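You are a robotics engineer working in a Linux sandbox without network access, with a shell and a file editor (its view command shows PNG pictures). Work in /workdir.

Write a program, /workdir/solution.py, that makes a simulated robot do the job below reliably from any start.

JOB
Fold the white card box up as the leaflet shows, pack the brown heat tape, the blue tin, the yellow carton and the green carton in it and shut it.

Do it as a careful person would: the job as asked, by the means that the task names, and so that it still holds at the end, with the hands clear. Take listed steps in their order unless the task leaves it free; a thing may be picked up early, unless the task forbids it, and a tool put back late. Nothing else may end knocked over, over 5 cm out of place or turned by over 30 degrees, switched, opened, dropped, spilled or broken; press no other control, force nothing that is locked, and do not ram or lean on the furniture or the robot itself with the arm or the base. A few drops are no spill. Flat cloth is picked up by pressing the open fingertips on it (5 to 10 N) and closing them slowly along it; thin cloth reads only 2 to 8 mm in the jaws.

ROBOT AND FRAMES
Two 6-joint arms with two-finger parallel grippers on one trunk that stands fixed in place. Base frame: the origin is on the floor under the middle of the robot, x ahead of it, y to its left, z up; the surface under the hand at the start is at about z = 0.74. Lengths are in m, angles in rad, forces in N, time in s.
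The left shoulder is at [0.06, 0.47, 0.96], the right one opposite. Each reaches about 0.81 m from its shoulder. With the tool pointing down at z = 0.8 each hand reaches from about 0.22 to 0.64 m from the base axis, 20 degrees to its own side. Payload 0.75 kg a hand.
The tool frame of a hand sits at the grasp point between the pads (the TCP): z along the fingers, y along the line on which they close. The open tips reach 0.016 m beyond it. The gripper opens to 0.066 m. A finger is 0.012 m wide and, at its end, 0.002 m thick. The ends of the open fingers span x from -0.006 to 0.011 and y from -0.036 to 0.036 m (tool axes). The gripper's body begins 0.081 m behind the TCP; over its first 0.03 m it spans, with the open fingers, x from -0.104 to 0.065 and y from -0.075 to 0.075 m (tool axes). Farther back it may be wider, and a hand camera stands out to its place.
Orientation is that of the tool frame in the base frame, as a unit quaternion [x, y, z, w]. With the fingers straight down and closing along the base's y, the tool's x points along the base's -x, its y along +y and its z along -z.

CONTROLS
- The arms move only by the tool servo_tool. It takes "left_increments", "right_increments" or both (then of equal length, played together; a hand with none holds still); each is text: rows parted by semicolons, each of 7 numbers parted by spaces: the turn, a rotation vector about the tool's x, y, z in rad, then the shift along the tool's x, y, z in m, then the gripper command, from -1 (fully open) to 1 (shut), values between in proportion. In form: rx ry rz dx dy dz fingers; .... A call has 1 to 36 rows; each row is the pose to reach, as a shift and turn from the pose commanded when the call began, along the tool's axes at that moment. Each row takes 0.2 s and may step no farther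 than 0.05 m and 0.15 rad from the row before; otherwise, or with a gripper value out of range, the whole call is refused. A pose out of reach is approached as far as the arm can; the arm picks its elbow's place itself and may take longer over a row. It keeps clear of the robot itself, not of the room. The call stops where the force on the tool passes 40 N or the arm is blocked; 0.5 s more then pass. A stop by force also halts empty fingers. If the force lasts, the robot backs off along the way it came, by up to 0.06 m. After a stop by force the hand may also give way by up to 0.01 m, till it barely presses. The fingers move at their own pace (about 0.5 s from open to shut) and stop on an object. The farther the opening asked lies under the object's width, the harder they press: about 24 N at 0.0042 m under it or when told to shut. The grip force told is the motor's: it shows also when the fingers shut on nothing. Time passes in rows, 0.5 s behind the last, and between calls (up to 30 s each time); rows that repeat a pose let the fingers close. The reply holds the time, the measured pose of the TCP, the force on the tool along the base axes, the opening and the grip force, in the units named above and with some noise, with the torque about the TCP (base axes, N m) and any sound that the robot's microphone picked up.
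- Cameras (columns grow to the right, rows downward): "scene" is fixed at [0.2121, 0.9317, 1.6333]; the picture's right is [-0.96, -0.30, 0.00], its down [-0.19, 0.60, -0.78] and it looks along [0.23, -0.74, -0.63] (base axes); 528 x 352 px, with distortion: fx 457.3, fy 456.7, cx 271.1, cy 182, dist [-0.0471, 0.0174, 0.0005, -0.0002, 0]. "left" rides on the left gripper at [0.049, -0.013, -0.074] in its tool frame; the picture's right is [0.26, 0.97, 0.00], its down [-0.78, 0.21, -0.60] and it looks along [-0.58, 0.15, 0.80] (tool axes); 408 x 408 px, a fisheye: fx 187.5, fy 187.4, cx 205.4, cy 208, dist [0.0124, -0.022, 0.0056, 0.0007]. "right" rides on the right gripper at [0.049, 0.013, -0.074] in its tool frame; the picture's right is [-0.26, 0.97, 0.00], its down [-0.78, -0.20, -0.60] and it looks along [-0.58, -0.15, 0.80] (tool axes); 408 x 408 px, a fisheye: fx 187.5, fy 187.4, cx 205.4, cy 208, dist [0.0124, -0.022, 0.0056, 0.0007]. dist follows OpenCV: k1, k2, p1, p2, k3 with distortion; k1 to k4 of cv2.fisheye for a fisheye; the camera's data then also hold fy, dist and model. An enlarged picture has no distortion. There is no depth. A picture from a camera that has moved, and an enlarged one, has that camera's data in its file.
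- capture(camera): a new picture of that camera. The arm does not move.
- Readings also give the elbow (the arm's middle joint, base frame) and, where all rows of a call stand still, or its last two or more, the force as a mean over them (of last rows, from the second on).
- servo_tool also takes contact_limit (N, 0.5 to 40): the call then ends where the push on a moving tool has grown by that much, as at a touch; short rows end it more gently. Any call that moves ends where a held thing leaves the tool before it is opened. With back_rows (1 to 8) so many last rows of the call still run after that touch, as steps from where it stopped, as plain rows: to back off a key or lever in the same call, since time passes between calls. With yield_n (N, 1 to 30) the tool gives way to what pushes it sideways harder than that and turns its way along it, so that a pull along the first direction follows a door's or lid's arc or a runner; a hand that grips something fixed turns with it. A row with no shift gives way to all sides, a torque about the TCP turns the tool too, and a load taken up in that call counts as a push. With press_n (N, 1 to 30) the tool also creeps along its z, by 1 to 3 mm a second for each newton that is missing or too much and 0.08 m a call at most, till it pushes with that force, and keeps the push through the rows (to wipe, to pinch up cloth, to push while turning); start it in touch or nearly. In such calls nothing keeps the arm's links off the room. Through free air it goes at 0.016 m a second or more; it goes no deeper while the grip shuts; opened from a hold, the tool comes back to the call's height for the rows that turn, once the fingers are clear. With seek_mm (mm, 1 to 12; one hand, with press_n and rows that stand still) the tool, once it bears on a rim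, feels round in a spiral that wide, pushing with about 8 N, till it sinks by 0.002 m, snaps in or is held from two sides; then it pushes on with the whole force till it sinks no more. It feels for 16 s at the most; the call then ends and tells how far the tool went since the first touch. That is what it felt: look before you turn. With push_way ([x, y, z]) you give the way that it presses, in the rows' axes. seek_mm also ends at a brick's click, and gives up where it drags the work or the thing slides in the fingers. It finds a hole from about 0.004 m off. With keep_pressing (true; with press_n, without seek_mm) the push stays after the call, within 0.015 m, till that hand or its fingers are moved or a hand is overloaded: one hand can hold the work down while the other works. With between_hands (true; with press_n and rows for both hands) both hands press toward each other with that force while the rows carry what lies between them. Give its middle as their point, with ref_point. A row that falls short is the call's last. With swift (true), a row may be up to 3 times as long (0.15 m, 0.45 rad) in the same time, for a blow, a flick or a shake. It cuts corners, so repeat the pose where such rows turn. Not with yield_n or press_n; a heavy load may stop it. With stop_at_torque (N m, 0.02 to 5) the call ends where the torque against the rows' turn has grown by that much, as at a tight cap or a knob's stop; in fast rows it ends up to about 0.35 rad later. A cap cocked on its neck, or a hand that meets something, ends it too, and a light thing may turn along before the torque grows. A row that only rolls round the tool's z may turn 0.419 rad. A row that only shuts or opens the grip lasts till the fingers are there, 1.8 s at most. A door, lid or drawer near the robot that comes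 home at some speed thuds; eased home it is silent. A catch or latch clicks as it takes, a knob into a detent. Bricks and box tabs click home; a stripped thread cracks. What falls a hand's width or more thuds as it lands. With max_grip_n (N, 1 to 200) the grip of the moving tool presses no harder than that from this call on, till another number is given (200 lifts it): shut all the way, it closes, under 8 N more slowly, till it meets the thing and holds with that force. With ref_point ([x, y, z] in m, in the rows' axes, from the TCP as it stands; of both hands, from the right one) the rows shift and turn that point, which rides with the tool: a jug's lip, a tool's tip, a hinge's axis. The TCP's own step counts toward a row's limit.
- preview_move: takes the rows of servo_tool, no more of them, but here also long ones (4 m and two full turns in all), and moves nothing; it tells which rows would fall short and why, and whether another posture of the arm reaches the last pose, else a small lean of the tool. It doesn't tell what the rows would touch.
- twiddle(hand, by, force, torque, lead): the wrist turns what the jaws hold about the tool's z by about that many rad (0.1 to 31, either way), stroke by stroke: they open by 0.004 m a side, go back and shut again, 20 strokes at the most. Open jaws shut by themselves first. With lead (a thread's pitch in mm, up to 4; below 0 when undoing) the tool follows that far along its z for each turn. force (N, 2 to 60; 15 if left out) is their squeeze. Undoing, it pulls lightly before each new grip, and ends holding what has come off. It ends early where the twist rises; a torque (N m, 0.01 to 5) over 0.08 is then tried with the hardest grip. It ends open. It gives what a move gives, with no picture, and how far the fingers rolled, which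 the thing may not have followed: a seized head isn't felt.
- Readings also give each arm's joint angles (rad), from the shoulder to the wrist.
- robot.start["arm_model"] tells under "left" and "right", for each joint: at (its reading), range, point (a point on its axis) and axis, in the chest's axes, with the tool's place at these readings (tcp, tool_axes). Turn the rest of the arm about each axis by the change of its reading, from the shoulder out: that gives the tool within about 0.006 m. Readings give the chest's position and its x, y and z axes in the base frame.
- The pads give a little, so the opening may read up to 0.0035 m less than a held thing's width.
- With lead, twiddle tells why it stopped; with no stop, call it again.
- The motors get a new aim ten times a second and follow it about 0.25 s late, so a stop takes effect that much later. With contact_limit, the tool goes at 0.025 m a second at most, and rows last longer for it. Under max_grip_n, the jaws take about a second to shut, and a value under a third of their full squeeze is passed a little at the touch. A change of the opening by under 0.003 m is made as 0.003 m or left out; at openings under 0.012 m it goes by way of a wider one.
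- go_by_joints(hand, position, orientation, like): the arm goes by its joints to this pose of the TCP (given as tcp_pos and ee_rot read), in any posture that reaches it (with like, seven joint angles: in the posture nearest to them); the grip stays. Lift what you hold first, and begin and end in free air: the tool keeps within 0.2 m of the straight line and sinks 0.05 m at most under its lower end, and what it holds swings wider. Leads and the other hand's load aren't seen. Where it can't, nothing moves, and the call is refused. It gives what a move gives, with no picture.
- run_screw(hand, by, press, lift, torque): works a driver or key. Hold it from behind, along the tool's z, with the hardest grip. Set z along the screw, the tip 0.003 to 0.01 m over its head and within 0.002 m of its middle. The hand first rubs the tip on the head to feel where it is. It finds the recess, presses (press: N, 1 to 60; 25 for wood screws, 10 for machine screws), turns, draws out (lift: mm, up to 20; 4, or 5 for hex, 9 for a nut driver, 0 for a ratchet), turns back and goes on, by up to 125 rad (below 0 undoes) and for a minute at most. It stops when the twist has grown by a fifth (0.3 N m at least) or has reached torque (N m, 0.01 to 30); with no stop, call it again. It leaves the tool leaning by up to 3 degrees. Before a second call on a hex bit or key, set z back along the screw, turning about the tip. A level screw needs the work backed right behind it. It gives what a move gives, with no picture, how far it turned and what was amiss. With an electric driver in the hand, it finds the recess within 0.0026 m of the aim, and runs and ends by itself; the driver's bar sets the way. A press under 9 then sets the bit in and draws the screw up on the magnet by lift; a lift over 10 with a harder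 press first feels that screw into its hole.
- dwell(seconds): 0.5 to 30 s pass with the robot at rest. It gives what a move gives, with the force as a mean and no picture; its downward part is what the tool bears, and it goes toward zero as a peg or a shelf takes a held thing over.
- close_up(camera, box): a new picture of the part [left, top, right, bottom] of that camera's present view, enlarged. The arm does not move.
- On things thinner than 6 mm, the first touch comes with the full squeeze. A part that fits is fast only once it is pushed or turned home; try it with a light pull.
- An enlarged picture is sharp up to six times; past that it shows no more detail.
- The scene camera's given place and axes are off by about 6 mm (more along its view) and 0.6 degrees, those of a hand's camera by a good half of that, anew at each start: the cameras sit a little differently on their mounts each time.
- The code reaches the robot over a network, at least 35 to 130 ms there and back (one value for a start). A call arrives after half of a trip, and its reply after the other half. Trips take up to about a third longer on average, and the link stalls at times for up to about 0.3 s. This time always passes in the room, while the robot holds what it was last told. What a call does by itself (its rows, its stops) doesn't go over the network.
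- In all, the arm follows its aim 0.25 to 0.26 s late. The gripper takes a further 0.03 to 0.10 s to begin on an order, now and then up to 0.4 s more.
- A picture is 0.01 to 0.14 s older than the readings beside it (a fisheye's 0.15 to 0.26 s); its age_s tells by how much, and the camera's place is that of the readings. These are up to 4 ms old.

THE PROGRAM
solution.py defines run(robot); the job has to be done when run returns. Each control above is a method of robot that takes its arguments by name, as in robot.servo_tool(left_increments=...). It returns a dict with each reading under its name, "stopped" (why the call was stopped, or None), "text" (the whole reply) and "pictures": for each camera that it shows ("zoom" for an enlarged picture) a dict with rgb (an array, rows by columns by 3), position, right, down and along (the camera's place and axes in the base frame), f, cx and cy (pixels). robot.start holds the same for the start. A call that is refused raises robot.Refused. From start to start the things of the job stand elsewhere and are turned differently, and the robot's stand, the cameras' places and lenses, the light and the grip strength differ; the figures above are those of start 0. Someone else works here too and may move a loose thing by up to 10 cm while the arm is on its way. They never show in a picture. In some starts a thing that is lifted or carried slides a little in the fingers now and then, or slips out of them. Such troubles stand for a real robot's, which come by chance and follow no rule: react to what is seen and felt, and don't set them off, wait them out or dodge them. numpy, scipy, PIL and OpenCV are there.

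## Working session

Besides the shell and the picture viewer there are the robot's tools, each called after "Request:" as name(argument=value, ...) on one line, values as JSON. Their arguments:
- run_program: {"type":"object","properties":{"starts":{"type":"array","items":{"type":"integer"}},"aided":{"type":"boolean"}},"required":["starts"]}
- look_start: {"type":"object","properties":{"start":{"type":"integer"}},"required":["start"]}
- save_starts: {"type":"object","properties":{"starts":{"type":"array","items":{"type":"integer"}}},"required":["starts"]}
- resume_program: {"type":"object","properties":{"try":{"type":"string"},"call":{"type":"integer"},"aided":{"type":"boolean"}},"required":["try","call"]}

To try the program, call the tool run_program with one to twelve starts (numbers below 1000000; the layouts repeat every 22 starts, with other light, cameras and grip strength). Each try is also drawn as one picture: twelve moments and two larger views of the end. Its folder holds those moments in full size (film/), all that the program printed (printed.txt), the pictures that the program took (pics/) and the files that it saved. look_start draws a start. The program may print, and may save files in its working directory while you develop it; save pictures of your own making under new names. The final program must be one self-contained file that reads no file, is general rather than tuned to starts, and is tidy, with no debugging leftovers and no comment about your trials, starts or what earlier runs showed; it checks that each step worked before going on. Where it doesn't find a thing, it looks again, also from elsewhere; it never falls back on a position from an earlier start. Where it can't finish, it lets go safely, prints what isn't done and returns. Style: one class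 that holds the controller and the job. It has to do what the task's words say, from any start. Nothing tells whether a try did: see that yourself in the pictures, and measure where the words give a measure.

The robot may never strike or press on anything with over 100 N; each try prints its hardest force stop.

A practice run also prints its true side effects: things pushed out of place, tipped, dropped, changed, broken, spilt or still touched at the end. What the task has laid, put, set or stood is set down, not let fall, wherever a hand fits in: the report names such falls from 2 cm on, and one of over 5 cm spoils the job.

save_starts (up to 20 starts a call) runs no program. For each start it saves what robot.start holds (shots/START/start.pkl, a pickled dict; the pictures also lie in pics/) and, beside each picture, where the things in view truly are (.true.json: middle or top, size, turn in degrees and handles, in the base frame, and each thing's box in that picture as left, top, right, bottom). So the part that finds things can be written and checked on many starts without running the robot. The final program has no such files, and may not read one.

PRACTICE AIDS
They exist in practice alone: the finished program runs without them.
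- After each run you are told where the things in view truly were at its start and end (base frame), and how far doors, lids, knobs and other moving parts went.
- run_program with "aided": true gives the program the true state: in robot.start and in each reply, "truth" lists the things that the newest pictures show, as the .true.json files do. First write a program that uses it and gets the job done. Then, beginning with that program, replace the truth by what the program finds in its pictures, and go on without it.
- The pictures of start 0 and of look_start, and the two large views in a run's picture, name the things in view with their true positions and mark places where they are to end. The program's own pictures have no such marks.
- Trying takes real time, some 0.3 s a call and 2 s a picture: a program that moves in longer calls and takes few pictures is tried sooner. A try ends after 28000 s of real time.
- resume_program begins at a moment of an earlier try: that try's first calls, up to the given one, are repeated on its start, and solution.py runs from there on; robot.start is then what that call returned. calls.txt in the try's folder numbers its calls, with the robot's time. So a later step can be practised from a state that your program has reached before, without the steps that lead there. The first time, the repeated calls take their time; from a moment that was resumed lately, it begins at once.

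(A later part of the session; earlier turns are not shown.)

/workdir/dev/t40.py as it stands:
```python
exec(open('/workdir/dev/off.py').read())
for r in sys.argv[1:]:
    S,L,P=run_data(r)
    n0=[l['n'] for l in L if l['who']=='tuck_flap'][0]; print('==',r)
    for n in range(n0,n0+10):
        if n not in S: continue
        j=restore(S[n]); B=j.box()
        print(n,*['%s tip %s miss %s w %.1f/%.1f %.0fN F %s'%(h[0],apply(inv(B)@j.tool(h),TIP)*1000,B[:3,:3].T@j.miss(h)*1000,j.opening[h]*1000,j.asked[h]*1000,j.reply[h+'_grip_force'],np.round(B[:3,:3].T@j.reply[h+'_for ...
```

```bash
cd /workdir; python3 dev/t40.py 083_start50 083_start48 083_start34 083_start37 083_start38 083_start49 2>&1 | cut -c1-220 | head -150
```

```text
== 083_start50
512 l tip [  0.8  50.9 124.3] miss [2.8 1.0 0.5] w 51.0/50.0 0N F [-6  4  1] r tip [  1.4 -34.3  57.2] miss [ 2.5  1.0 -0.9] w 39.6/40.0 0N F [-2 -5  6]
513 l tip [ 4.3 55.0 60.6] miss [4.3 0.1 2.3] w 45.0/44.0 0N F [2 0 5] r tip [  0.5 -33.9  55.9] miss [ 1.7  1.4 -2.2] w 39.6/40.0 0N F [-2 -3  4]
514 l tip [ 4.2 55.2 60.1] miss [4.2 0.4 1.8] w 45.0/44.0 0N F [1 0 4] r tip [  3.7 -78.4  30.4] miss [ 3.7 -1.9  0.4] w 49.6/50.0 0N F [-5 -8  4]
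515 l tip [ 5.8 43.6 79.1] miss [ 5.8 -2.9  9.2] w 34.4/23.0 23N F [2 2 8] r tip [  2.6 -75.4  30.6] miss [2.6 1.1 0.6] w 49.6/50.0 0N F [-2 -6  4]
516 l tip [ 5.5 42.4 79.1] miss [ 5.5 -4.1  9.1] w 33.5/23.0 21N F [2 1 7] r tip [  2.6 -75.3  30.6] miss [2.6 1.2 0.6] w 49.6/50.0 0N F [-2 -5  4]
517 l tip [ 6.5 48.9 52.4] miss [ 6.5 -1.7 10.0] w 33.4/23.0 20N F [ 0  4 14] r tip [  2.7 -75.3  30.3] miss [2.7 1.2 0.3] w 49.6/50.0 0N F [-2 -5  3]
518 l tip [ 9.4 72.5 46.4] miss [ 9.4 18.5  6.9] w 31.5/30.0 6N F [-9 13  3] r tip [  6.8 -78.2  28.8] miss [ 6.8 -1.7 -1.2] w 49.6/50.0 0N F [ 0 -7  3]
519 l tip [12.0 72.7 40.5] miss [12.0 18.7  1.0] w 31.1/30.0 5N F [-4 12 18] r tip [  6.8 -78.4  28.4] miss [ 6.8 -1.9 -1.6] w 49.6/50.0 0N F [-1 -7  2]
520 l tip [12.1 72.4 40.5] miss [12.0 18.4  1.0] w 31.1/30.0 5N F [-1 11 19] r tip [   1.6 -106.5   49.3] miss [ 1.2 -0.0 -0.7] w 49.6/50.0 0N F [ 4  7 -6]
521 l tip [ 1.6 53.7 89.6] miss [ 1.4 -0.4  0.1] w 36.1/36.1 0N F [ 1 -1 -6] r tip [   1.4 -106.8   49.6] miss [ 1.0 -0.3 -0.4] w 49.6/50.0 0N F [ 5  7 -6]
== 083_start48
584 l tip [ -0.1  48.0 127.0] miss [ 2.4 -2.2  2.7] w 50.9/50.3 0N F [-4  3  1] r tip [ -0.0 -35.5  56.9] miss [ 1.3 -1.1 -1.2] w 39.4/40.0 0N F [-3 -6  5]
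585 l tip [ 2.2 50.1 68.8] miss [ 2.2 -3.5  2.7] w 45.1/44.3 0N F [ 0 -1  4] r tip [ -0.5 -35.1  56.5] miss [ 0.9 -0.7 -1.6] w 39.4/40.0 0N F [-2 -4  4]
586 l tip [ 2.4 49.9 68.4] miss [ 2.4 -3.8  2.3] w 43.5/44.3 29N F [ 4 -3  6] r tip [  0.3 -79.6  28.0] miss [ 0.3 -3.1 -2.0] w 50.6/50.0 0N F [-6 -9  4]
587 l tip [ 3.7 43.5 74.8] miss [ 3.7 -3.0  4.8] w 22.4/23.0 0N F [2 1 4] r tip [ -3.7 -74.9  29.0] miss [-3.7  1.6 -1.0] w 50.6/50.0 0N F [-2 -5  2]
588 l tip [ 3.7 43.5 74.6] miss [ 3.7 -3.0  4.7] w 22.4/23.0 1N F [2 1 5] r tip [ -3.6 -74.8  29.0] miss [-3.6  1.7 -1.0] w 50.6/50.0 0N F [-2 -5  3]
589 l tip [ 3.0 47.5 46.9] miss [ 3.0 -3.1  4.5] w 22.1/23.0 0N F [ 0  4 10] r tip [ -3.3 -74.9  28.9] miss [-3.3  1.6 -1.1] w 50.6/50.0 0N F [-1 -5  2]
590 l tip [ 1.6 54.4 50.3] miss [ 1.6  0.4 10.8] w 28.5/30.0 0N F [-7  8  4] r tip [ -3.8 -73.8  29.0] miss [-3.8  2.7 -1.0] w 50.6/50.0 0N F [ 0 -2  2]
591 l tip [ 0.9 54.4 38.6] miss [ 0.9  0.4 -0.9] w 28.5/30.0 0N F [ 1  0 14] r tip [ -4.4 -73.3  29.0] miss [-4.4  3.2 -1.0] w 50.6/50.0 0N F [ 0 -3  2]
592 l tip [ 0.8 54.1 38.5] miss [ 0.8  0.1 -1.0] w 28.5/30.0 0N F [ 1  0 14] r tip [   0.5 -106.1   50.3] miss [0.1 0.3 0.3] w 50.6/50.0 0N F [ 7  9 -6]
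593 l tip [ 3.4 51.5 92.3] miss [ 3.4 -2.5  2.8] w 28.5/30.0 0N F [ 1  0 -5] r tip [   0.3 -106.4   50.2] miss [-0.1  0.1  0.2] w 50.6/50.0 0N F [ 6  8 -6]
== 083_start34
568 l tip [ -1.8  51.8 125.1] miss [ 0.8 -0.1  0.8] w 49.6/50.4 0N F [-9  7  0] r tip [  1.1 -33.2  57.7] miss [ 3.4 -0.6 -0.4] w 40.0/40.0 0N F [-3 -5  5]
569 l tip [ 3.5 52.9 63.2] miss [ 3.5 -2.2  3.8] w 44.0/44.4 0N F [ 1 -2  5] r tip [ -0.4 -32.1  57.1] miss [ 1.8  0.6 -1.0] w 40.0/40.0 0N F [-2 -3  4]
570 l tip [ 3.5 53.3 62.7] miss [ 3.5 -1.8  3.3] w 44.0/44.4 1N F [ 1 -2  3] r tip [  4.2 -78.1  32.8] miss [ 4.2 -1.6  2.8] w 50.0/50.0 1N F [-7 -9  5]
571 l tip [ 1.7 52.6 69.3] miss [ 1.7  6.1 -0.6] w 39.2/23.0 0N F [ 2 -2  3] r tip [  0.6 -75.3  32.7] miss [0.6 1.2 2.7] w 50.0/50.0 0N F [-1 -2  0]
572 l tip [ 3.4 45.6 75.0] miss [ 3.4 -0.8  5.1] w 24.8/23.0 1N F [2 0 4] r tip [  1.4 -72.5  34.1] miss [1.4 4.0 4.1] w 50.0/50.0 0N F [-3 -6  5]
573 l tip [ 3.6 45.0 75.0] miss [ 3.6 -1.5  5.0] w 22.4/23.0 1N F [1 1 5] r tip [  1.6 -72.4  34.1] miss [1.6 4.1 4.1] w 50.0/50.0 0N F [-2 -6  5]
574 l tip [ 4.6 49.8 47.9] miss [ 4.6 -0.8  5.5] w 22.0/23.0 0N F [1 3 9] r tip [  1.7 -72.4  34.1] miss [1.7 4.1 4.1] w 50.0/50.0 0N F [-3 -5  5]
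575 l tip [-0.3 57.3 49.7] miss [-0.3  3.3 10.2] w 30.8/30.0 0N F [-8  9  2] r tip [  1.0 -71.1  34.2] miss [1.0 5.4 4.2] w 50.0/50.0 0N F [-2 -3  4]
576 l tip [-1.9 55.4 38.2] miss [-1.9  1.4 -1.3] w 31.2/30.0 2N F [-4  6 16] r tip [  0.7 -70.8  34.2] miss [0.7 5.7 4.2] w 50.0/50.0 0N F [-1 -4  4]
577 l tip [-1.9 55.4 38.2] miss [-1.9  1.4 -1.3] w 31.2/30.0 1N F [-4  4 17] r tip [   2.8 -105.6   50.0] miss [ 2.7  0.9 -0.0] w 50.0/50.0 0N F [ 7  7 -7]
== 083_start37
496 l tip [ -1.2  52.6 125.6] miss [ 0.8 -1.8  1.2] w 49.9/50.4 0N F [-7  7 -1] r tip [  1.2 -30.7  58.7] miss [ 3.0 -0.6  0.6] w 38.6/40.0 0N F [-2 -7  6]
497 l tip [ 1.8 52.5 67.8] miss [ 1.8 -1.8  4.0] w 44.1/44.4 0N F [ 1 -1  4] r tip [  1.1 -30.5  58.2] miss [ 2.9 -0.5  0.1] w 38.6/40.0 0N F [-1 -5  4]
498 l tip [ 1.6 53.0 67.2] miss [ 1.6 -1.3  3.3] w 44.1/44.4 0N F [ 2 -1  4] r tip [  3.4 -77.6  33.1] miss [ 3.4 -1.1  3.1] w 49.9/50.0 0N F [ -6 -10   4]
499 l tip [ 2.3 44.9 74.8] miss [ 2.3 -1.6  4.9] w 25.0/23.0 1N F [1 0 4] r tip [  1.3 -73.5  34.6] miss [1.3 3.0 4.6] w 49.9/50.0 0N F [-2 -6  4]
500 l tip [ 2.4 44.9 72.8] miss [ 2.4 -1.6  2.9] w 21.8/23.0 0N F [-1  1  4] r tip [  1.4 -73.5  34.6] miss [1.4 3.0 4.6] w 49.9/50.0 0N F [-2 -5  4]
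501 l tip [ 2.8 48.6 47.3] miss [ 2.8 -2.0  4.9] w 21.5/23.0 0N F [0 3 9] r tip [  1.5 -73.5  34.5] miss [1.5 3.0 4.5] w 49.9/50.0 0N F [-2 -5  4]
502 l tip [ 0.4 57.2 49.3] miss [0.4 3.2 9.8] w 30.8/30.0 0N F [-8  7  3] r tip [  1.1 -73.0  34.6] miss [1.1 3.5 4.6] w 49.9/50.0 0N F [-1 -3  3]
503 l tip [-0.9 56.6 38.5] miss [-0.9  2.6 -1.0] w 31.2/30.0 0N F [ 4 -1 17] r tip [  0.8 -72.7  34.6] miss [0.8 3.8 4.6] w 49.9/50.0 0N F [-1 -4  3]
504 l tip [-0.9 56.6 38.4] miss [-0.9  2.6 -1.1] w 31.2/30.0 0N F [ 3 -1 16] r tip [   1.1 -107.9   51.7] miss [ 1.1 -1.4  1.7] w 49.9/50.0 0N F [ 6  8 -5]
505 l tip [ 0.8 53.4 89.8] miss [ 0.7 -0.5  0.2] w 30.8/31.2 0N F [ 0  0 -4] r tip [   1.1 -108.1   51.7] miss [ 1.0 -1.6  1.7] w 49.9/50.0 0N F [ 4  8 -6]
== 083_start38
481 l tip [ -2.0  55.0 124.5] miss [-1.3  0.4  0.4] w 50.8/50.2 0N F [-1  2  2] r tip [  1.2 -31.4  59.3] miss [ 1.7 -1.1  1.2] w 40.0/40.0 0N F [-2 -5  5]
482 l tip [ 0.6 52.9 66.8] miss [ 0.6 -1.1  2.4] w 44.8/44.2 0N F [ 2 -2  5] r tip [  0.5 -30.8  59.0] miss [ 0.9 -0.5  0.9] w 40.0/40.0 0N F [-3 -4  3]
483 l tip [ 0.7 53.2 66.0] miss [ 0.7 -0.7  1.7] w 44.8/44.2 0N F [ 1 -1  3] r tip [  2.8 -77.9  31.1] miss [ 2.8 -1.4  1.1] w 50.0/50.0 0N F [-5 -7  3]
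484 l tip [ 1.3 45.0 72.8] miss [ 1.3 -1.5  2.8] w 24.8/23.0 1N F [3 0 5] r tip [  1.0 -74.3  32.2] miss [1.0 2.2 2.2] w 50.0/50.0 0N F [-4 -6  4]
485 l tip [ 1.2 45.1 72.4] miss [ 1.2 -1.3  2.4] w 24.8/23.0 1N F [3 1 5] r tip [  1.0 -74.3  32.2] miss [1.0 2.2 2.2] w 50.0/50.0 0N F [-4 -6  3]
486 l tip [ 1.0 47.4 47.4] miss [ 1.0 -3.2  4.9] w 22.7/23.0 1N F [1 2 9] r tip [  1.0 -74.2  32.2] miss [1.0 2.3 2.2] w 50.0/50.0 0N F [-3 -6  3]
487 l tip [-0.8 57.1 49.1] miss [-0.8  3.1  9.6] w 29.7/30.0 1N F [-7  7  3] r tip [ -0.5 -72.5  32.9] miss [-0.5  4.0  2.9] w 50.0/50.0 0N F [-3 -4  2]
488 l tip [-0.2 56.1 38.0] miss [-0.2  2.1 -1.5] w 29.7/30.0 0N F [ 4 -2 17] r tip [ -0.5 -72.2  32.8] miss [-0.5  4.3  2.8] w 50.0/50.0 0N F [-1 -2  2]
489 l tip [-0.1 56.1 38.1] miss [-0.1  2.0 -1.5] w 29.7/30.0 0N F [ 3 -2 16] r tip [   2.7 -106.6   51.9] miss [ 2.6 -0.2  1.9] w 50.0/50.0 0N F [ 4  7 -7]
490 l tip [ 0.8 54.5 89.6] miss [0.8 0.3 0.1] w 29.7/30.0 0N F [ 1  0 -6] r tip [   2.5 -107.1   52.6] miss [ 2.4 -0.6  2.6] w 50.0/50.0 0N F [ 4  5 -5]
== 083_start49
486 l tip [ -2.7  52.4 124.4] miss [-1.2 -0.1 -0.1] w 50.0/50.6 0N F [ 7 -6 -4] r tip [  3.3 -32.5  57.1] miss [ 4.5 -0.8 -1.0] w 39.1/40.0 0N F [-4 -5  4]
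487 l tip [ 1.7 54.1 66.5] miss [1.7 0.1 0.7] w 43.9/44.6 0N F [-1 -1  4] r tip [  2.9 -32.0  56.9] miss [ 4.1 -0.4 -1.2] w 39.1/40.0 0N F [-2 -4  2]
488 l tip [ 1.9 54.4 65.9] miss [1.9 0.3 0.2] w 43.9/44.6 1N F [0 0 3] r tip [  3.5 -79.3  30.2] miss [ 3.5 -2.8  0.2] w 50.2/50.0 0N F [-7 -8  4]
489 l tip [ 2.1 45.3 72.9] miss [ 2.1 -1.2  2.9] w 22.6/23.0 1N F [0 1 5] r tip [  1.9 -75.9  30.9] miss [1.9 0.6 0.9] w 50.2/50.0 0N F [-4 -7  3]
490 l tip [ 2.2 45.5 72.3] miss [ 2.2 -0.9  2.3] w 22.6/23.0 0N F [1 1 4] r tip [  2.0 -75.8  30.9] miss [2.0 0.7 0.9] w 50.2/50.0 0N F [-3 -6  2]
491 l tip [ 2.3 49.2 47.4] miss [ 2.3 -1.4  5.0] w 21.9/23.0 0N F [-1  4 11] r tip [  2.3 -75.8  30.9] miss [2.3 0.7 0.9] w 50.2/50.0 0N F [-3 -6  2]
492 l tip [ 1.0 57.4 49.4] miss [1.0 3.3 9.9] w 28.9/30.0 0N F [-8  6  4] r tip [  1.1 -74.7  30.9] miss [1.1 1.8 0.9] w 50.2/50.0 0N F [-1 -3  2]
493 l tip [ 0.7 57.1 38.3] miss [ 0.6  3.1 -1.2] w 28.9/30.0 0N F [ 1  1 16] r tip [  0.1 -74.1  31.0] miss [0.1 2.4 1.0] w 50.2/50.0 0N F [-2 -3  2]
494 l tip [ 0.7 57.0 38.3] miss [ 0.6  3.0 -1.2] w 29.1/30.0 1N F [ 2  1 17] r tip [   3.9 -109.2   51.6] miss [ 3.8 -2.7  1.6] w 50.2/50.0 0N F [ 7  7 -6]
495 l tip [ 0.9 52.5 90.4] miss [ 0.9 -1.5  0.9] w 28.9/30.0 0N F [ 0  0 -6] r tip [   3.7 -109.6   51.6] miss [ 3.6 -3.0  1.6] w 50.2/50.0 0N F [ 6  7 -6]
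```

```bash
cd /workdir; cat dev/off.py; cat dev/t35.py; grep -n "tuck_flap\|bring_lid\|shut_lid" runs/083_start*/log.txt | grep -v STOP | cut -c1-200 | awk -F: '{c[$1]++; if (c[$1]<=3) print}'
```

```text
"""offline(start, box) -> a Dev whose moves are only checked for reach and clearance. usage: exec(open('dev/off.py').read())"""
import glob, pickle
exec(''.join(open(f).read() for f in sorted(glob.glob('/workdir/src/[a-c]_*.py'))) + open('/workdir/src/dev.py').read())
from scipy.spatial import ConvexHull, cKDTree
def _box(x, y, z, step=5):
    g = np.array(np.meshgrid(*[np.linspace(a, b, int((b - a) / step) + 2) for a, b in (x, y, z)])).reshape(3, -1).T
    lo, hi = g.min(0), g.max(0)
    return g[((g == lo) | (g == hi)).any(1)] * MM
BODY = {'rail': _box((-22, 22), (-75, 75), (-110, -81)), 'dummy': _box((-106, -55), (-22, 22), (-135, -84)), 'cam': _box((30, 65), (-25, 25), (-100, -66)), 'palm': _box((-40, 40), (-40, 40), (-230, -110))}
def hand_points(opening):
    out = dict(BODY)
    for s in (1, -1):
        r = finger_corners(s, opening).reshape(4, 4, 3); pts = []
        for a, b in zip(r, r[1:]):
            for t in np.linspace(0, 1, 14):
                c = a + t * (b - a)
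                for i, k in ((0, 1), (1, 3), (3, 2), (2, 0)): pts += [c[i] + w * (c[k] - c[i]) for w in (0, .25, .5, .75)]
        out['f%+d' % s] = np.array(pts)
    return out
class Off(Dev):
    quiet = False; talk = True; working = (); current = None
    def play(self, routes, hold=0, firm=False, grip=None):
        import inspect
        worst = {}
        def see(k, d, what):
            if k not in worst or d < worst[k][0]: worst[k] = (d, what)
        self.last_hand = list(routes)[0]; n = max(len(r) for r in routes.values()); self.rows += n + hold; self.robot.n += 1
        for k in range(n):
            was = {h: apply(self.tool(h), TIP) for h in routes}
            for h, rows in routes.items():
                self.plan[h], self.asked[h], self.push[h] = rows[min(k, len(rows) - 1)]
                self.q[h], self.opening[h] = self.plan[h], max(self.asked[h], 0)
                T, _, pts = forward(self.arm[h], self.q[h])
                self.elbow = min(self.elbow, self.q[h][2]); see('wristbend', abs(self.q[h][4]) / DEG * MM, h[0]); see('elbow', self.q[h][2] / DEG * MM, h[0])
            if self.quiet: continue
            P = {h: {n_: apply(self.tool(h), p) for n_, p in hand_points(self.opening[h]).items()} for h in HANDS}
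            names = {h: np.concatenate([[n_] * len(p) for n_, p in P[h].items()]) for h in HANDS}
            A = {h: np.concatenate(list(P[h].values())) for h in HANDS}
            for h in HANDS:
                p = apply(inv(self.tool(h)), A[OTHER[h]])
                for n_, b in BODY.items():
                    e = np.maximum(b.min(0) - p, p - b.max(0)); d = np.where(e.max(1) < 0, e.max(1), np.linalg.norm(np.maximum(e, 0), axis=1))
                    see('hands', d.min(), h[0] + n_ + '/' + names[OTHER[h]][d.argmin()])
            d, i = cKDTree(np.r_[P['left']['f+1'], P['left']['f-1']]).query(np.r_[P['right']['f+1'], P['right']['f-1']], distance_upper_bound=.04)
            if d.min() < 1: see('hands', d.min(), 'fingers')
            for h in routes:
                for n_ in BODY:
                    see('table', P[h][n_][:, 2].min() - TABLE_Z, h[0] + n_)
                    low = P[h][n_][P[h][n_][:, 2] < .842]
                    if len(low): see('stand', low[:, 0].min() - .172, h[0] + n_)
                    for i_, F in enumerate(self.frames()):
                        p = apply(inv(F), P[h][n_]); o = PANELS.outward[i_]
                        e = np.maximum((p[:, :2] @ o.T - (PANELS.outline[i_] * o).sum(1)).max(1), 0)
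                        see('box', np.hypot(e, p[:, 2]).min(), h[0] + n_ + '/' + PANELS.names[i_])
                d = apply(self.tool(h), TIP) - was[h]; down = d[2] < -.8 * np.linalg.norm(d) and not self.push[h].any()
                for i_, F in enumerate(self.frames()):
                    if not down or abs(F[2, 2]) > .98 and F[2, 3] < TABLE_Z + .01 or (PANELS.names[i_] in self.working and not down): continue
                    p = apply(inv(F), np.r_[P[h]['f+1'], P[h]['f-1']]); o = PANELS.outward[i_]
                    e = np.maximum((p[:, :2] @ o.T - (PANELS.outline[i_] * o).sum(1)).max(1), 0)
                    see('F:' + PANELS.names[i_], np.hypot(e, p[:, 2]).min() - CARD / 2, h[0])
                if self.items[0].pose is not None:
                    fing = np.r_[P[h]['f+1'], P[h]['f-1']]
                    for it in self.items:
                        if it is not self.current: see('I', distance_to_item(it, A[h]), h[0] + it.name[:2])
                    if self.current is not None:
                        see('FB', distance_to_box(self.frames(), fing[fing[:, 2] > TABLE_Z + .012]), h[0])
                    if self.carrying:
                        if self.inhand is None: self.inhand = inv(self.inhand_tool) @ self.current.pose
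                        r = item_rim(self.current, self.tool(h) @ self.inhand)
                        if r[:, 2].min() > TABLE_Z + .012: see('CB', distance_to_box(self.frames(), np.r_[r, r + .008 * Z]), self.current.name[:2])
                    else: self.inhand, self.inhand_tool = None, self.tool(h)
        lim = {'hands': 30, 'table': 30, 'stand': 20, 'box': 15, 'wristbend': 15, 'elbow': 35}
        bad = ['%s %.0f %s' % (k, d * 1000, w) for k, (d, w) in worst.items() if d * 1000 < lim.get(k, 6)]
        for k, (d, w) in worst.items():
            if k not in self.worst or d < self.worst[k][0]: self.worst[k] = (d, w, inspect.stack()[2].function)
        if bad and self.talk: print('  ', [f.function for f in inspect.stack()[1:4]][::-1], inspect.stack()[2].lineno, '; '.join(bad))
    def take(self, r):
        if r is not None: Dev.take(self, r)
    def note(self, *a, **k): pass
    def settle(self, *a, **k): pass
    def note_drift(self, *a): pass
    def look(self, hand, slid=0, far=0, least=0):
        self.robot.n += 1; self.pics += 1
        d = np.diag(self.cov).copy(); d[SLOT['folds']] = 1e-6; self.cov = np.diag(d)
    def picture(self, hand): self.robot.n += 1; self.pics += 1
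    def learn_white(self, view): pass
    def fit_fingers(self, *a): pass
    def tell(self, *a): pass
    def check_hold(self, *a): pass
    def note_plan(self, item, p):
        self.current = item
        self.plans.append('%s%s %s %.0f l%d>%d c%.0f' % ('SHOVE ' * (p.height > .01), item.name[:2], p.hand[0], p.heading / DEG, p.lean, p.end, p.cost))
    def see_item(self, view, item, centre, span):
        return (item.pose if span > .1 else shift(centre)), 1
    def see_again(self, hand, item, near):
        self.robot.n += 1; self.pics += 1
        return near @ pose(turn(Z * np.pi / 2)) if sys._getframe(2).f_code.co_name == 'carry' and near is not item.pose else near
    def roll_front(self, k):
        Dev.roll_front(self, k); self.heard = 'click click'
        for n, a in zip(FRONT, LOCKED): self.expect(n, a, 1)
    def recover(self, c): raise Trouble('setback')
    def find_box(self): raise Trouble('setback')
    def peek(self, *a, **k): pass
    def save(self, tag):
        if self.talk: print('--', tag, 'calls', self.robot.n, 'rows', self.rows, 'pics', self.pics)
def offline(start=7, box=(.39, .06, -5)):
    j = Off(Counter(SimpleNamespace(start=pickle.load(open('/workdir/shots/%d/start.pkl' % start, 'rb')), Refused=Exception, dwell=lambda **k: None, close_up=lambda **k: {'pictures': {'zoom': pickle.load(open('/workdir/shots/0/start.pkl', 'rb'))['pictures']['left']}})))
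    j.x[SLOT['box'][[0, 1, 5]]] = box[0], box[1], box[2] * DEG
    j.rows, j.elbow, j.worst, j.pics, j.plans = 0, 9, {}, 0, []
    for h, s in (('left', 1), ('right', -1)):
        j.q[h] = j.joints_for(h, pose(axes(-Z, s * Y), (0.3, s * 0.4, 0.98))); j.start_from_rest(h)
    return j
def scan(fn, boxes, folds={}, quiet=False):
    for b in boxes:
        j = offline(7, b); j.talk = False; j.quiet = quiet
        for n, a in folds.items(): j.expect(n, a, 1)
        try: fn(j); end = 'ok'
        except Trouble as e:
            import traceback; end = 'FAIL ' + '>'.join(f.name for f in traceback.extract_tb(e.__traceback__)[1:])
        lim = {'hands': 30, 'table': 30, 'stand': 20, 'box': 15, 'wristbend': 25, 'elbow': 45}
        print(b, end, '; '.join('%s %.0f %s@%s' % (k, d * 1000, w, f) for k, (d, w, f) in j.worst.items() if d * 1000 < lim.get(k, 6)))

import json
def layout(s):
    T = {t['name']: t for c in ('scene', 'left', 'right') for t in json.load(open('/workdir/shots/%d/pics/000_%s.true.json' % (s, c)))['things']}
    t = T['white card box']; j = offline(s, (*t['centre'][:2], wrap((t['yaw'] - 180) * DEG) / DEG))
    for it in j.items: it.pose = pose(turn(Z * T[it.name]['yaw'] * DEG), (*T[it.name]['centre'][:2], TABLE_Z))
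    return j

import zlib
def run_data(prefix):
    """snaps, looks, and {call number: picture dict} of a run"""
    d = glob.glob('/workdir/runs/%s*' % prefix)[0] if '_start' not in prefix else '/workdir/runs/' + prefix
    S, L = pickle.loads(zlib.decompress(open(d + '/snaps.z', 'rb').read()))
    calls = [int(l.split()[0]) for l in open(d + '/calls.txt') if l.split()[-1] in ('capture', 'close_up')]
    files = sorted(f for f in glob.glob(d + '/pics/*.png') if '/000_' not in f)
    return S, L, dict(zip(calls[-len(files):], files))
def load_pic(f):
    p = json.load(open(f[:-3] + 'json')); p['rgb'] = cv2.imread(f)[:, :, ::-1].copy(); return p
def restore(blob, cls=None):
    st = pickle.loads(blob); st = st if isinstance(st, tuple) else (0, st)
    return (cls or Dev).load(SimpleNamespace(start={}, Refused=Exception), *st)
"""t35.py run call slid_mm: overlay of locate()"""
exec(open('/workdir/dev/off.py').read())
S,L,P=run_data(sys.argv[1]); ims=[]
for n in sys.argv[3:]:
  l=[l for l in L if l['n']==int(n)][0]
  for slid in map(float,sys.argv[2].split(',')):
    j=restore(l['state']); ref=restore(S[l['n']]).box()
    view=j.prepare(l['hand'], load_pic(P[l['n']]))
    sh=j.locate(view,slid*MM); print(n,slid,'%.2f'%sh, gap(j.box(),ref)[:2]*1000, apply(inv(ref),j.camera(view)[:3,3])*1000, j.front_shape())
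    im = cv2.resize(view.rgb[:, :, ::-1], None, fx=2, fy=2, interpolation=cv2.INTER_CUBIC)
    for p, hit, f in zip(view.rims.pixels, view.hit, view.rims.faint):
        cv2.circle(im, tuple(int(round((c + .5) * 2 - .5)) for c in p), 1 if f else 2, (0, 200, 0) if hit else (0, 0, 255), -1)
    ims.append(im)
cv2.imwrite('/workdir/tmp/m.png',np.vstack([np.hstack(ims[i:i+2]) for i in range(0,len(ims),2)]))
runs/083_start34/log.txt:222:#559 bring_lid l 382 64 -3.2 fit 0.78/175 (T+4 +5 +0) | top 89/T86 | inner 88/T93 | flap ~70 | side+ 88/T92 | back ear+ 92/T87
runs/083_start34/log.txt:223:#568 tuck_flap l 385 69 -3.5 fit 0.85/137 (T+1 +1 +1) | top 90/T86 | inner ~88 | back 86/T91 | lid 74/T69 | flap 69/T65 | side+ 88/T92 | back ear+ 90 | wing+ 95
runs/083_start34/log.txt:226:#582 shut_lid l 380 73 -3.9 fit 0.90/159 (T+5 +6 +1) | top 90/T86 | inner 88/T93 | back ~88 | lid 89/T92 | flap 86 | side+ ~88 | wing+ ~92 | wing- ~92
runs/083_start37/log.txt:208:#487 bring_lid l 371 69 -6.6 fit 0.75/172 (T+3 -2 +1)
runs/083_start37/log.txt:209:#496 tuck_flap l 373 71 -6.7 fit 0.82/158 (T+2 -3 -0) | inner ~88 | back 87/T91 | lid 72/T68 | back ear+ 90 | wing- 90
runs/083_start37/log.txt:212:#509 shut_lid l 372 73 -7.1 fit 0.67/219 (T+3 +1 +0) | inner 91 | back ~88 | lid 93 | flap 86 | wing+ ~92 | wing- ~92
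runs/083_start38/log.txt:196:#473 bring_lid l 379 65 -4.6 fit 0.78/176 (T+6 -7 -0) | inner 88/T91 | back ear+ 71/T91
runs/083_start38/log.txt:197:#481 tuck_flap l 380 67 -4.8 fit 0.83/155 (T+5 -7 -1) | front ~91 | inner ~88 | back 88/T91 | lid 72/T68 | flap 71/T68 | back ear- 90 | wing+ 95
runs/083_start38/log.txt:199:#494 shut_lid l 380 72 -5.2 fit 0.68/218 (T+6 -5 -1) | inner 88/T91 | back ~86 | lid 92 | flap 87 | wing+ 92/T95 | wing- ~92
runs/083_start43/log.txt:234:#581 bring_lid l 376 65 -4.8 fit 0.76/175 (T+1 -2 -0) | top 90/T87 | inner 89/T92 | flap ~74
runs/083_start43/log.txt:235:#589 tuck_flap l 379 69 -5.4 fit 0.69/154 (T-0 -4 -1) | front ~91 | top 90/T87 | inner ~89 | back 88/T91 | lid 73/T70 | flap 72/T62 | back ear+ 90 | back ear- 90 | wing+ 9
runs/083_start43/log.txt:238:#602 shut_lid l 382 74 -5.8 fit 0.81/216 (T-1 +1 -0) | front 89 | top 90/T87 | inner 89/T92 | back ~87 | lid 97/T93 | flap 86 | wing+ ~92 | wing- ~92
runs/083_start44/log.txt:241:#551 bring_lid l 379 67 -4.6 fit 0.80/176 (T+1 -7 -0)
runs/083_start44/log.txt:242:#559 tuck_flap l 381 72 -4.8 fit 0.83/154 (T-0 -10 -0) | inner ~88 | back 86/T91 | lid 76/T70 | flap 71/T65 | back ear- 90 | wing+ 94
runs/083_start44/log.txt:245:#572 shut_lid l 381 78 -4.7 fit 0.90/219 (T+2 -5 -0) | inner 90 | back ~87 | lid 91 | flap 87 | wing- ~92
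runs/083_start45/log.txt:214:#493 bring_lid l 383 63 -4.7 fit 0.80/178 (T+7 +1 +1) | inner 89/T92
runs/083_start45/log.txt:215:#502 tuck_flap l 384 66 -4.7 fit 0.85/155 (T+6 -1 +1) | inner ~89 | back 91 | lid 71/T68 | back ear- 90
runs/083_start45/log.txt:218:#515 shut_lid l 385 68 -5.2 fit 0.80/208 (T+6 +3 +0) | inner 89/T92 | back ~88 | lid 91 | flap 87 | wing+ ~92 | wing- ~92
runs/083_start46/log.txt:223:#523 bring_lid l 379 64 -4.6 fit 0.72/170 (T+6 -2 +1) | inner 89/T92
runs/083_start46/log.txt:224:#532 tuck_flap l 380 69 -4.5 fit 0.77/155 (T+5 -5 +1) | front ~91 | inner ~89 | back 86/T91 | lid 76/T70 | flap 70/T63
runs/083_start46/log.txt:227:#545 shut_lid l 382 74 -4.3 fit 0.75/223 (T+4 +0 +0) | top 88 | inner 88/T92 | back ~87 | lid 98/T93 | flap 85 | back ear+ ~90 | wing+ ~92
runs/083_start48/log.txt:251:#575 bring_lid l 380 66 -4.4 fit 0.76/175 (T-0 -0 +0) | inner 89/T92
runs/083_start48/log.txt:252:#584 tuck_flap l 383 73 -5.1 fit 0.67/121 (T-2 -4 +0) | inner 89/T92 | back 91 | lid 70 | flap 70/T56 | wing+ 95
runs/083_start48/log.txt:254:#597 shut_lid l 384 76 -4.9 fit 0.95/198 (T-1 +3 -0) | inner 89/T92 | back ~88 | lid 93 | flap 86 | back ear+ ~90 | wing+ ~92
runs/083_start49/log.txt:200:#477 bring_lid l 381 66 -5.4 fit 0.77/177 (T-1 -7 -1) | inner 88/T92
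runs/083_start49/log.txt:201:#486 tuck_flap l 382 70 -5.6 fit 0.66/123 (T-0 -9 -0) | inner ~88 | back 91 | lid 70 | flap 68/T59 | back ear- 90
runs/083_start49/log.txt:203:#499 shut_lid l 382 74 -5.4 fit 0.67/221 (T+1 -5 -1) | inner 88/T92 | back ~88 | lid 93 | flap 86 | wing+ ~92 | wing- ~92
runs/083_start50/log.txt:223:#503 bring_lid l 381 67 -4.7 fit 0.78/181 (T-5 -6 -0) | inner 88/T91 | side- 89
runs/083_start50/log.txt:224:#512 tuck_flap l 383 74 -5.2 fit 0.68/159 (T-5 -11 -1) | inner ~88 | back 88/T91 | lid 74/T71 | flap 72/T60 | back ear- 91 | wing+ 95
runs/083_start50/log.txt:226:#525 shut_lid l 380 57 -7.0 fit 0.69/228 (T-4 -4 -0) | top 89 | back ~88 | lid 94/T54 | flap 86/T11 | wing- ~92
```

```bash
cd /workdir; grep -n "CHECKPOINT folding the back" runs/083_start39/log.txt; awk '/CHECKPOINT folding the back/{f=1} f' runs/083_start39/log.txt | cut -c1-200 | head -90
```

```text
207:CHECKPOINT folding the back wall and the lid call 485 t 1019.4
CHECKPOINT folding the back wall and the lid call 485 t 1019.4
  #489 find_items brown 541 201 fill 0.69 (T+0 +9 +0 tilt 0) box [149.2 151.1]
  #489 find_items blue 559 102 fill 0.76 (T+2 +8 +0 tilt 0) box [174.9  53.7]
  #489 find_items yellow 553 20 fill 0.89 (T+1 +7 +0 -0 tilt 0) box [174.7 -28.5]
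  #489 find_items green 674 217 fill 0.00 (T-223 -456 +0 -55 tilt 0) box [280.6 176.5]
   #491 drift l 2.8 mm 0.74 deg
  #493 find_items brown 542 202 fill 0.44 (T-1 +8 +0 tilt 0) box [150.5 152.6]
  #493 find_items blue 561 103 fill 0.75 (T+0 +7 +0 tilt 0) box [176.4  54.8]
  #493 find_items yellow 554 21 fill 0.88 (T+0 +6 +0 +1 tilt 0) box [175.6 -27.5]
  #493 find_items green 456 -253 fill 0.65 (T-5 +14 +0 +3 tilt 0) box [  98.3 -308.0]
  plan brown heat tape left heading 91>86 lean 12>12 cost 1
  #497 approach brown 541 203 fill 0.85 (T+0 +7 +0 tilt 0) box [149.0 153.1]
   #501 at l w 60.0/0N miss [0.3 0.7 1.6] F [2 0 4]
   #502 gripped l w 45.6(47.0)/16N miss [-0.8  0.1  0.3] F [ 1 -3  4]
#504 carry l 379 64 -4.1 fit 0.69/185 (T+1 +3 +0) | inner 88/T90 | wing- ~92
   #507 down l w 45.6/16N miss [0.5 0.9 0.2] F [-2  4  9]
  #510 leave brown 351 95 fill 0.82 (T+0 +4 +0 tilt 0) box [-30.7  29.4]
  plan blue tin left heading 124>86 lean 12>12 cost 8
  #512 approach blue 559 104 fill 0.81 (T+2 +6 +0 tilt 0) box [176.8  53.0]
   #516 at l w 59.2/0N miss [ 0.6 -0.6  0.6] F [-1  0  4]
   #517 gripped l w 43.9(45.0)/16N miss [-0.1 -0.1  0.4] F [-14   9   5]
#519 carry l 380 64 -4.2 fit 0.71/176 (T+0 +3 +0)
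   #522 down l w 43.9/16N miss [ 1.5 -0.4  0.2] F [-2  1  6]
  #525 leave blue 414 90 fill 0.87 (T+0 +4 +0 tilt 0) box [32.0 28.5]
  plan yellow carton left heading 118>118 lean 27>27 cost 15
  #527 approach yellow 553 21 fill 0.84 (T+1 +6 +0 -0 tilt 0) box [175.6 -29.5]
   #531 at l w 16.2/0N miss [-0.8  0.9 -0.3] F [-8  4  4]
   #532 shoved l w 16.3/1N miss [-4.4 -2.5 -0.6] F [15 -9  0]
  #534 leave yellow 539 11 fill 0.91 (T+2 +5 +0 +0 tilt 0) box [163.2 -41.4]
  plan yellow carton right heading 231>-94 lean 30>24 cost 45
   #536 drift l 4.9 mm 0.63 deg
  #538 approach yellow 539 10 fill 0.83 (T+2 +6 +0 +0 tilt 0) box [162.6 -42.0]
   #543 at r w 48.3/0N miss [ 0.4 -0.1 -0.5] F [12 16 -6]
   #544 gripped r w 33.2(34.0)/15N miss [-0.1 -0.5 -0.2] F [14 15  1]
#546 carry r 378 63 -3.4 fit 0.71/147 (T+2 +4 -1) | inner 88/T90 | wing- 90
   #550 down r w 33.2/16N miss [2.1 3.3 2.8] F [ 0 -3  6]
  #553 leave yellow 348 41 fill 0.51 (T-0 +2 +0 -1 tilt 0) box [-28.8 -23.3]
  plan yellow carton left heading 87>87 lean 12>12 cost 0
  #557 approach yellow 349 53 fill 0.38 (T-1 -10 +0 -2 tilt 0) box [-28.9 -11.4]
  #559 approach yellow 348 37 fill 0.79 (T-0 +6 +0 -2 tilt 0) box [-28.2 -27.2]
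   #563 at l w 46.9/0N miss [ 0.4 -0.7  0.6] F [ 2 -2  2]
   #564 gripped l w 33.3(34.0)/16N miss [-0.9  1.1 -2.2] F [-1  1  5]
#566 carry l 380 63 -4.3 fit 0.81/55 (T+0 +5 +0) | inner 88/T90
   #569 down l w 33.3/16N miss [0.2 0.6 0.2] F [ 1 -2  8]
  #572 leave yellow 347 49 fill 0.51 (T-1 -7 +0 -2 tilt 0) box [-32.0 -16.6]
  plan yellow carton left heading 88>86 lean 12>12 cost 0
  #574 approach yellow 347 62 fill 0.28 (T-1 -20 +0 -4 tilt 0) box [-32.6  -3.6]
  #576 approach yellow 345 36 fill 0.70 (T+1 +6 +0 +3 tilt 0) box [-32.2 -29.7]
PRINT packing the yellow carton: it has been moved
   #579 drift l 5.1 mm 0.96 deg
#581 find_box l 380 62 -4.2 fit 0.68/242 (T+0 +6 +0) | inner 88/T90 | wing- ~92
   #583 drift l 3.1 mm 0.84 deg
  #585 find_items brown 499 318 fill 0.18 (T-148 -218 +3 tilt 0) box [ 99.7 263.8]
  #585 find_items blue 415 89 fill 0.96 (T-1 +6 +3 tilt 0) box [32.7 29.1]
  #585 find_items yellow 672 212 fill 0.00 (T-326 -170 +3 +81 tilt 0) box [279.9 171.0]
  #585 find_items green 450 -245 fill 0.03 (T+1 +6 +0 +8 tilt 0) box [  92.7 -301.8]
  #589 find_items brown 502 327 fill 0.16 (T-151 -227 +3 tilt 0) box [102.4 272.9]
  #589 find_items blue 416 92 fill 0.84 (T-2 +3 +3 tilt 0) box [33.9 32.2]
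  #589 find_items yellow 421 -296 fill 0.00 (T-75 +338 +3 -26 tilt 0) box [  67.3 -354.6]
  #589 find_items green 455 -251 fill 0.67 (T-4 +12 +0 +3 tilt 0) box [  97.9 -307.0]
  #593 find_items brown 351 94 fill 0.94 (T-0 +6 +3 tilt 0) box [-30.7  29.5]
  #593 find_items blue 414 89 fill 0.93 (T-0 +6 +3 tilt 0) box [32.5 29.1]
  #593 find_items yellow 346 36 fill 0.84 (T+0 +6 +3 +0 tilt 0) box [-31.9 -28.8]
  #593 find_items green 485 212 fill 0.00 (T-34 -451 +0 +44 tilt 0) box [ 93.9 156.5]
  plan green carton right heading 308>-94 lean 12>12 cost 6
   #595 drift l 4.0 mm 0.65 deg
  #597 approach green 448 -243 fill 0.89 (T+3 +4 +0 +0 tilt 0) box [  89.9 -299.6]
   #600 at r w 52.0/0N miss [ 0.4 -0.4  0.9] F [-3 -1  3]
   #601 gripped r w 37.2(38.0)/16N miss [ 0.3 -0.7  0.5] F [-3 -1  4]
#603 carry r 380 62 -4.2 fit 0.28/71 (T-30 +200 +2) | inner 88/T90 | wing- 90 FAILED
   #608 down r w 37.2/16N miss [ 0.1 -0.3  0.6] F [-3 -2  8]
  #611 leave green 447 -242 fill 0.89 (T+4 +3 +0 +0 tilt 0) box [  89.3 -299.0]
PRINT packing the green carton: the box is not where it was
#616 find_box l 352 258 -2.4 fit 0.73/243 (T-2 +5 +0) | inner ~87 | flap 71/T68
   #618 drift l 3.2 mm 0.83 deg
  #620 find_items brown 497 364 fill 0.15 (T-176 -75 +3 tilt 0) box [140.1 111.9]
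  #620 find_items blue 473 338 fill 0.00 (T-89 -53 +3 tilt 0) box [117.2  84.9]
  #620 find_items yellow 470 338 fill 0.00 (T-153 -105 +3 +70 tilt 0) box [114.2  84.8]
  #620 find_items green 470 338 fill 0.00 (T-19 -577 +0 -64 tilt 0) box [114.6  84.8]
   #622 drift l 3.8 mm 0.71 deg
  #624 find_items brown 501 373 fill 0.18 (T-180 -84 +3 tilt 0) box [143.7 121.8]
  #624 find_items blue 688 155 fill 0.00 (T-304 +130 +3 tilt 0) box [339.7 -88.6]
  #624 find_items yellow 423 -297 fill 0.00 (T-106 +530 +3 -25 tilt 0) box [  93.5 -551.1]
  #624 find_items green 449 -244 fill 0.89 (T+2 +5 +0 +3 tilt 0) box [ 117.6 -496.8]
  #628 find_items brown 324 286 fill 0.74 (T-3 +3 +3 tilt 0) box [-29.9  27.1]
  #628 find_items blue 386 280 fill 0.90 (T-2 +5 +3 tilt 0) box [33.1 23.7]
  #628 find_items yellow 320 230 fill 0.82 (T-3 +3 +3 -2 tilt 0) box [-31.2 -28.6]
  #628 find_items green 448 -244 fill 0.83 (T+3 +5 +0 +3 tilt 0) box [ 117.0 -497.2]
   #630 drift l 2.9 mm 0.76 deg
#632 lead_box l 352 257 -2.2 fit 0.77/149 (T-2 +6 +0) | inner 87/T90 | lid ~2 | flap ~71 | wing- ~92
```

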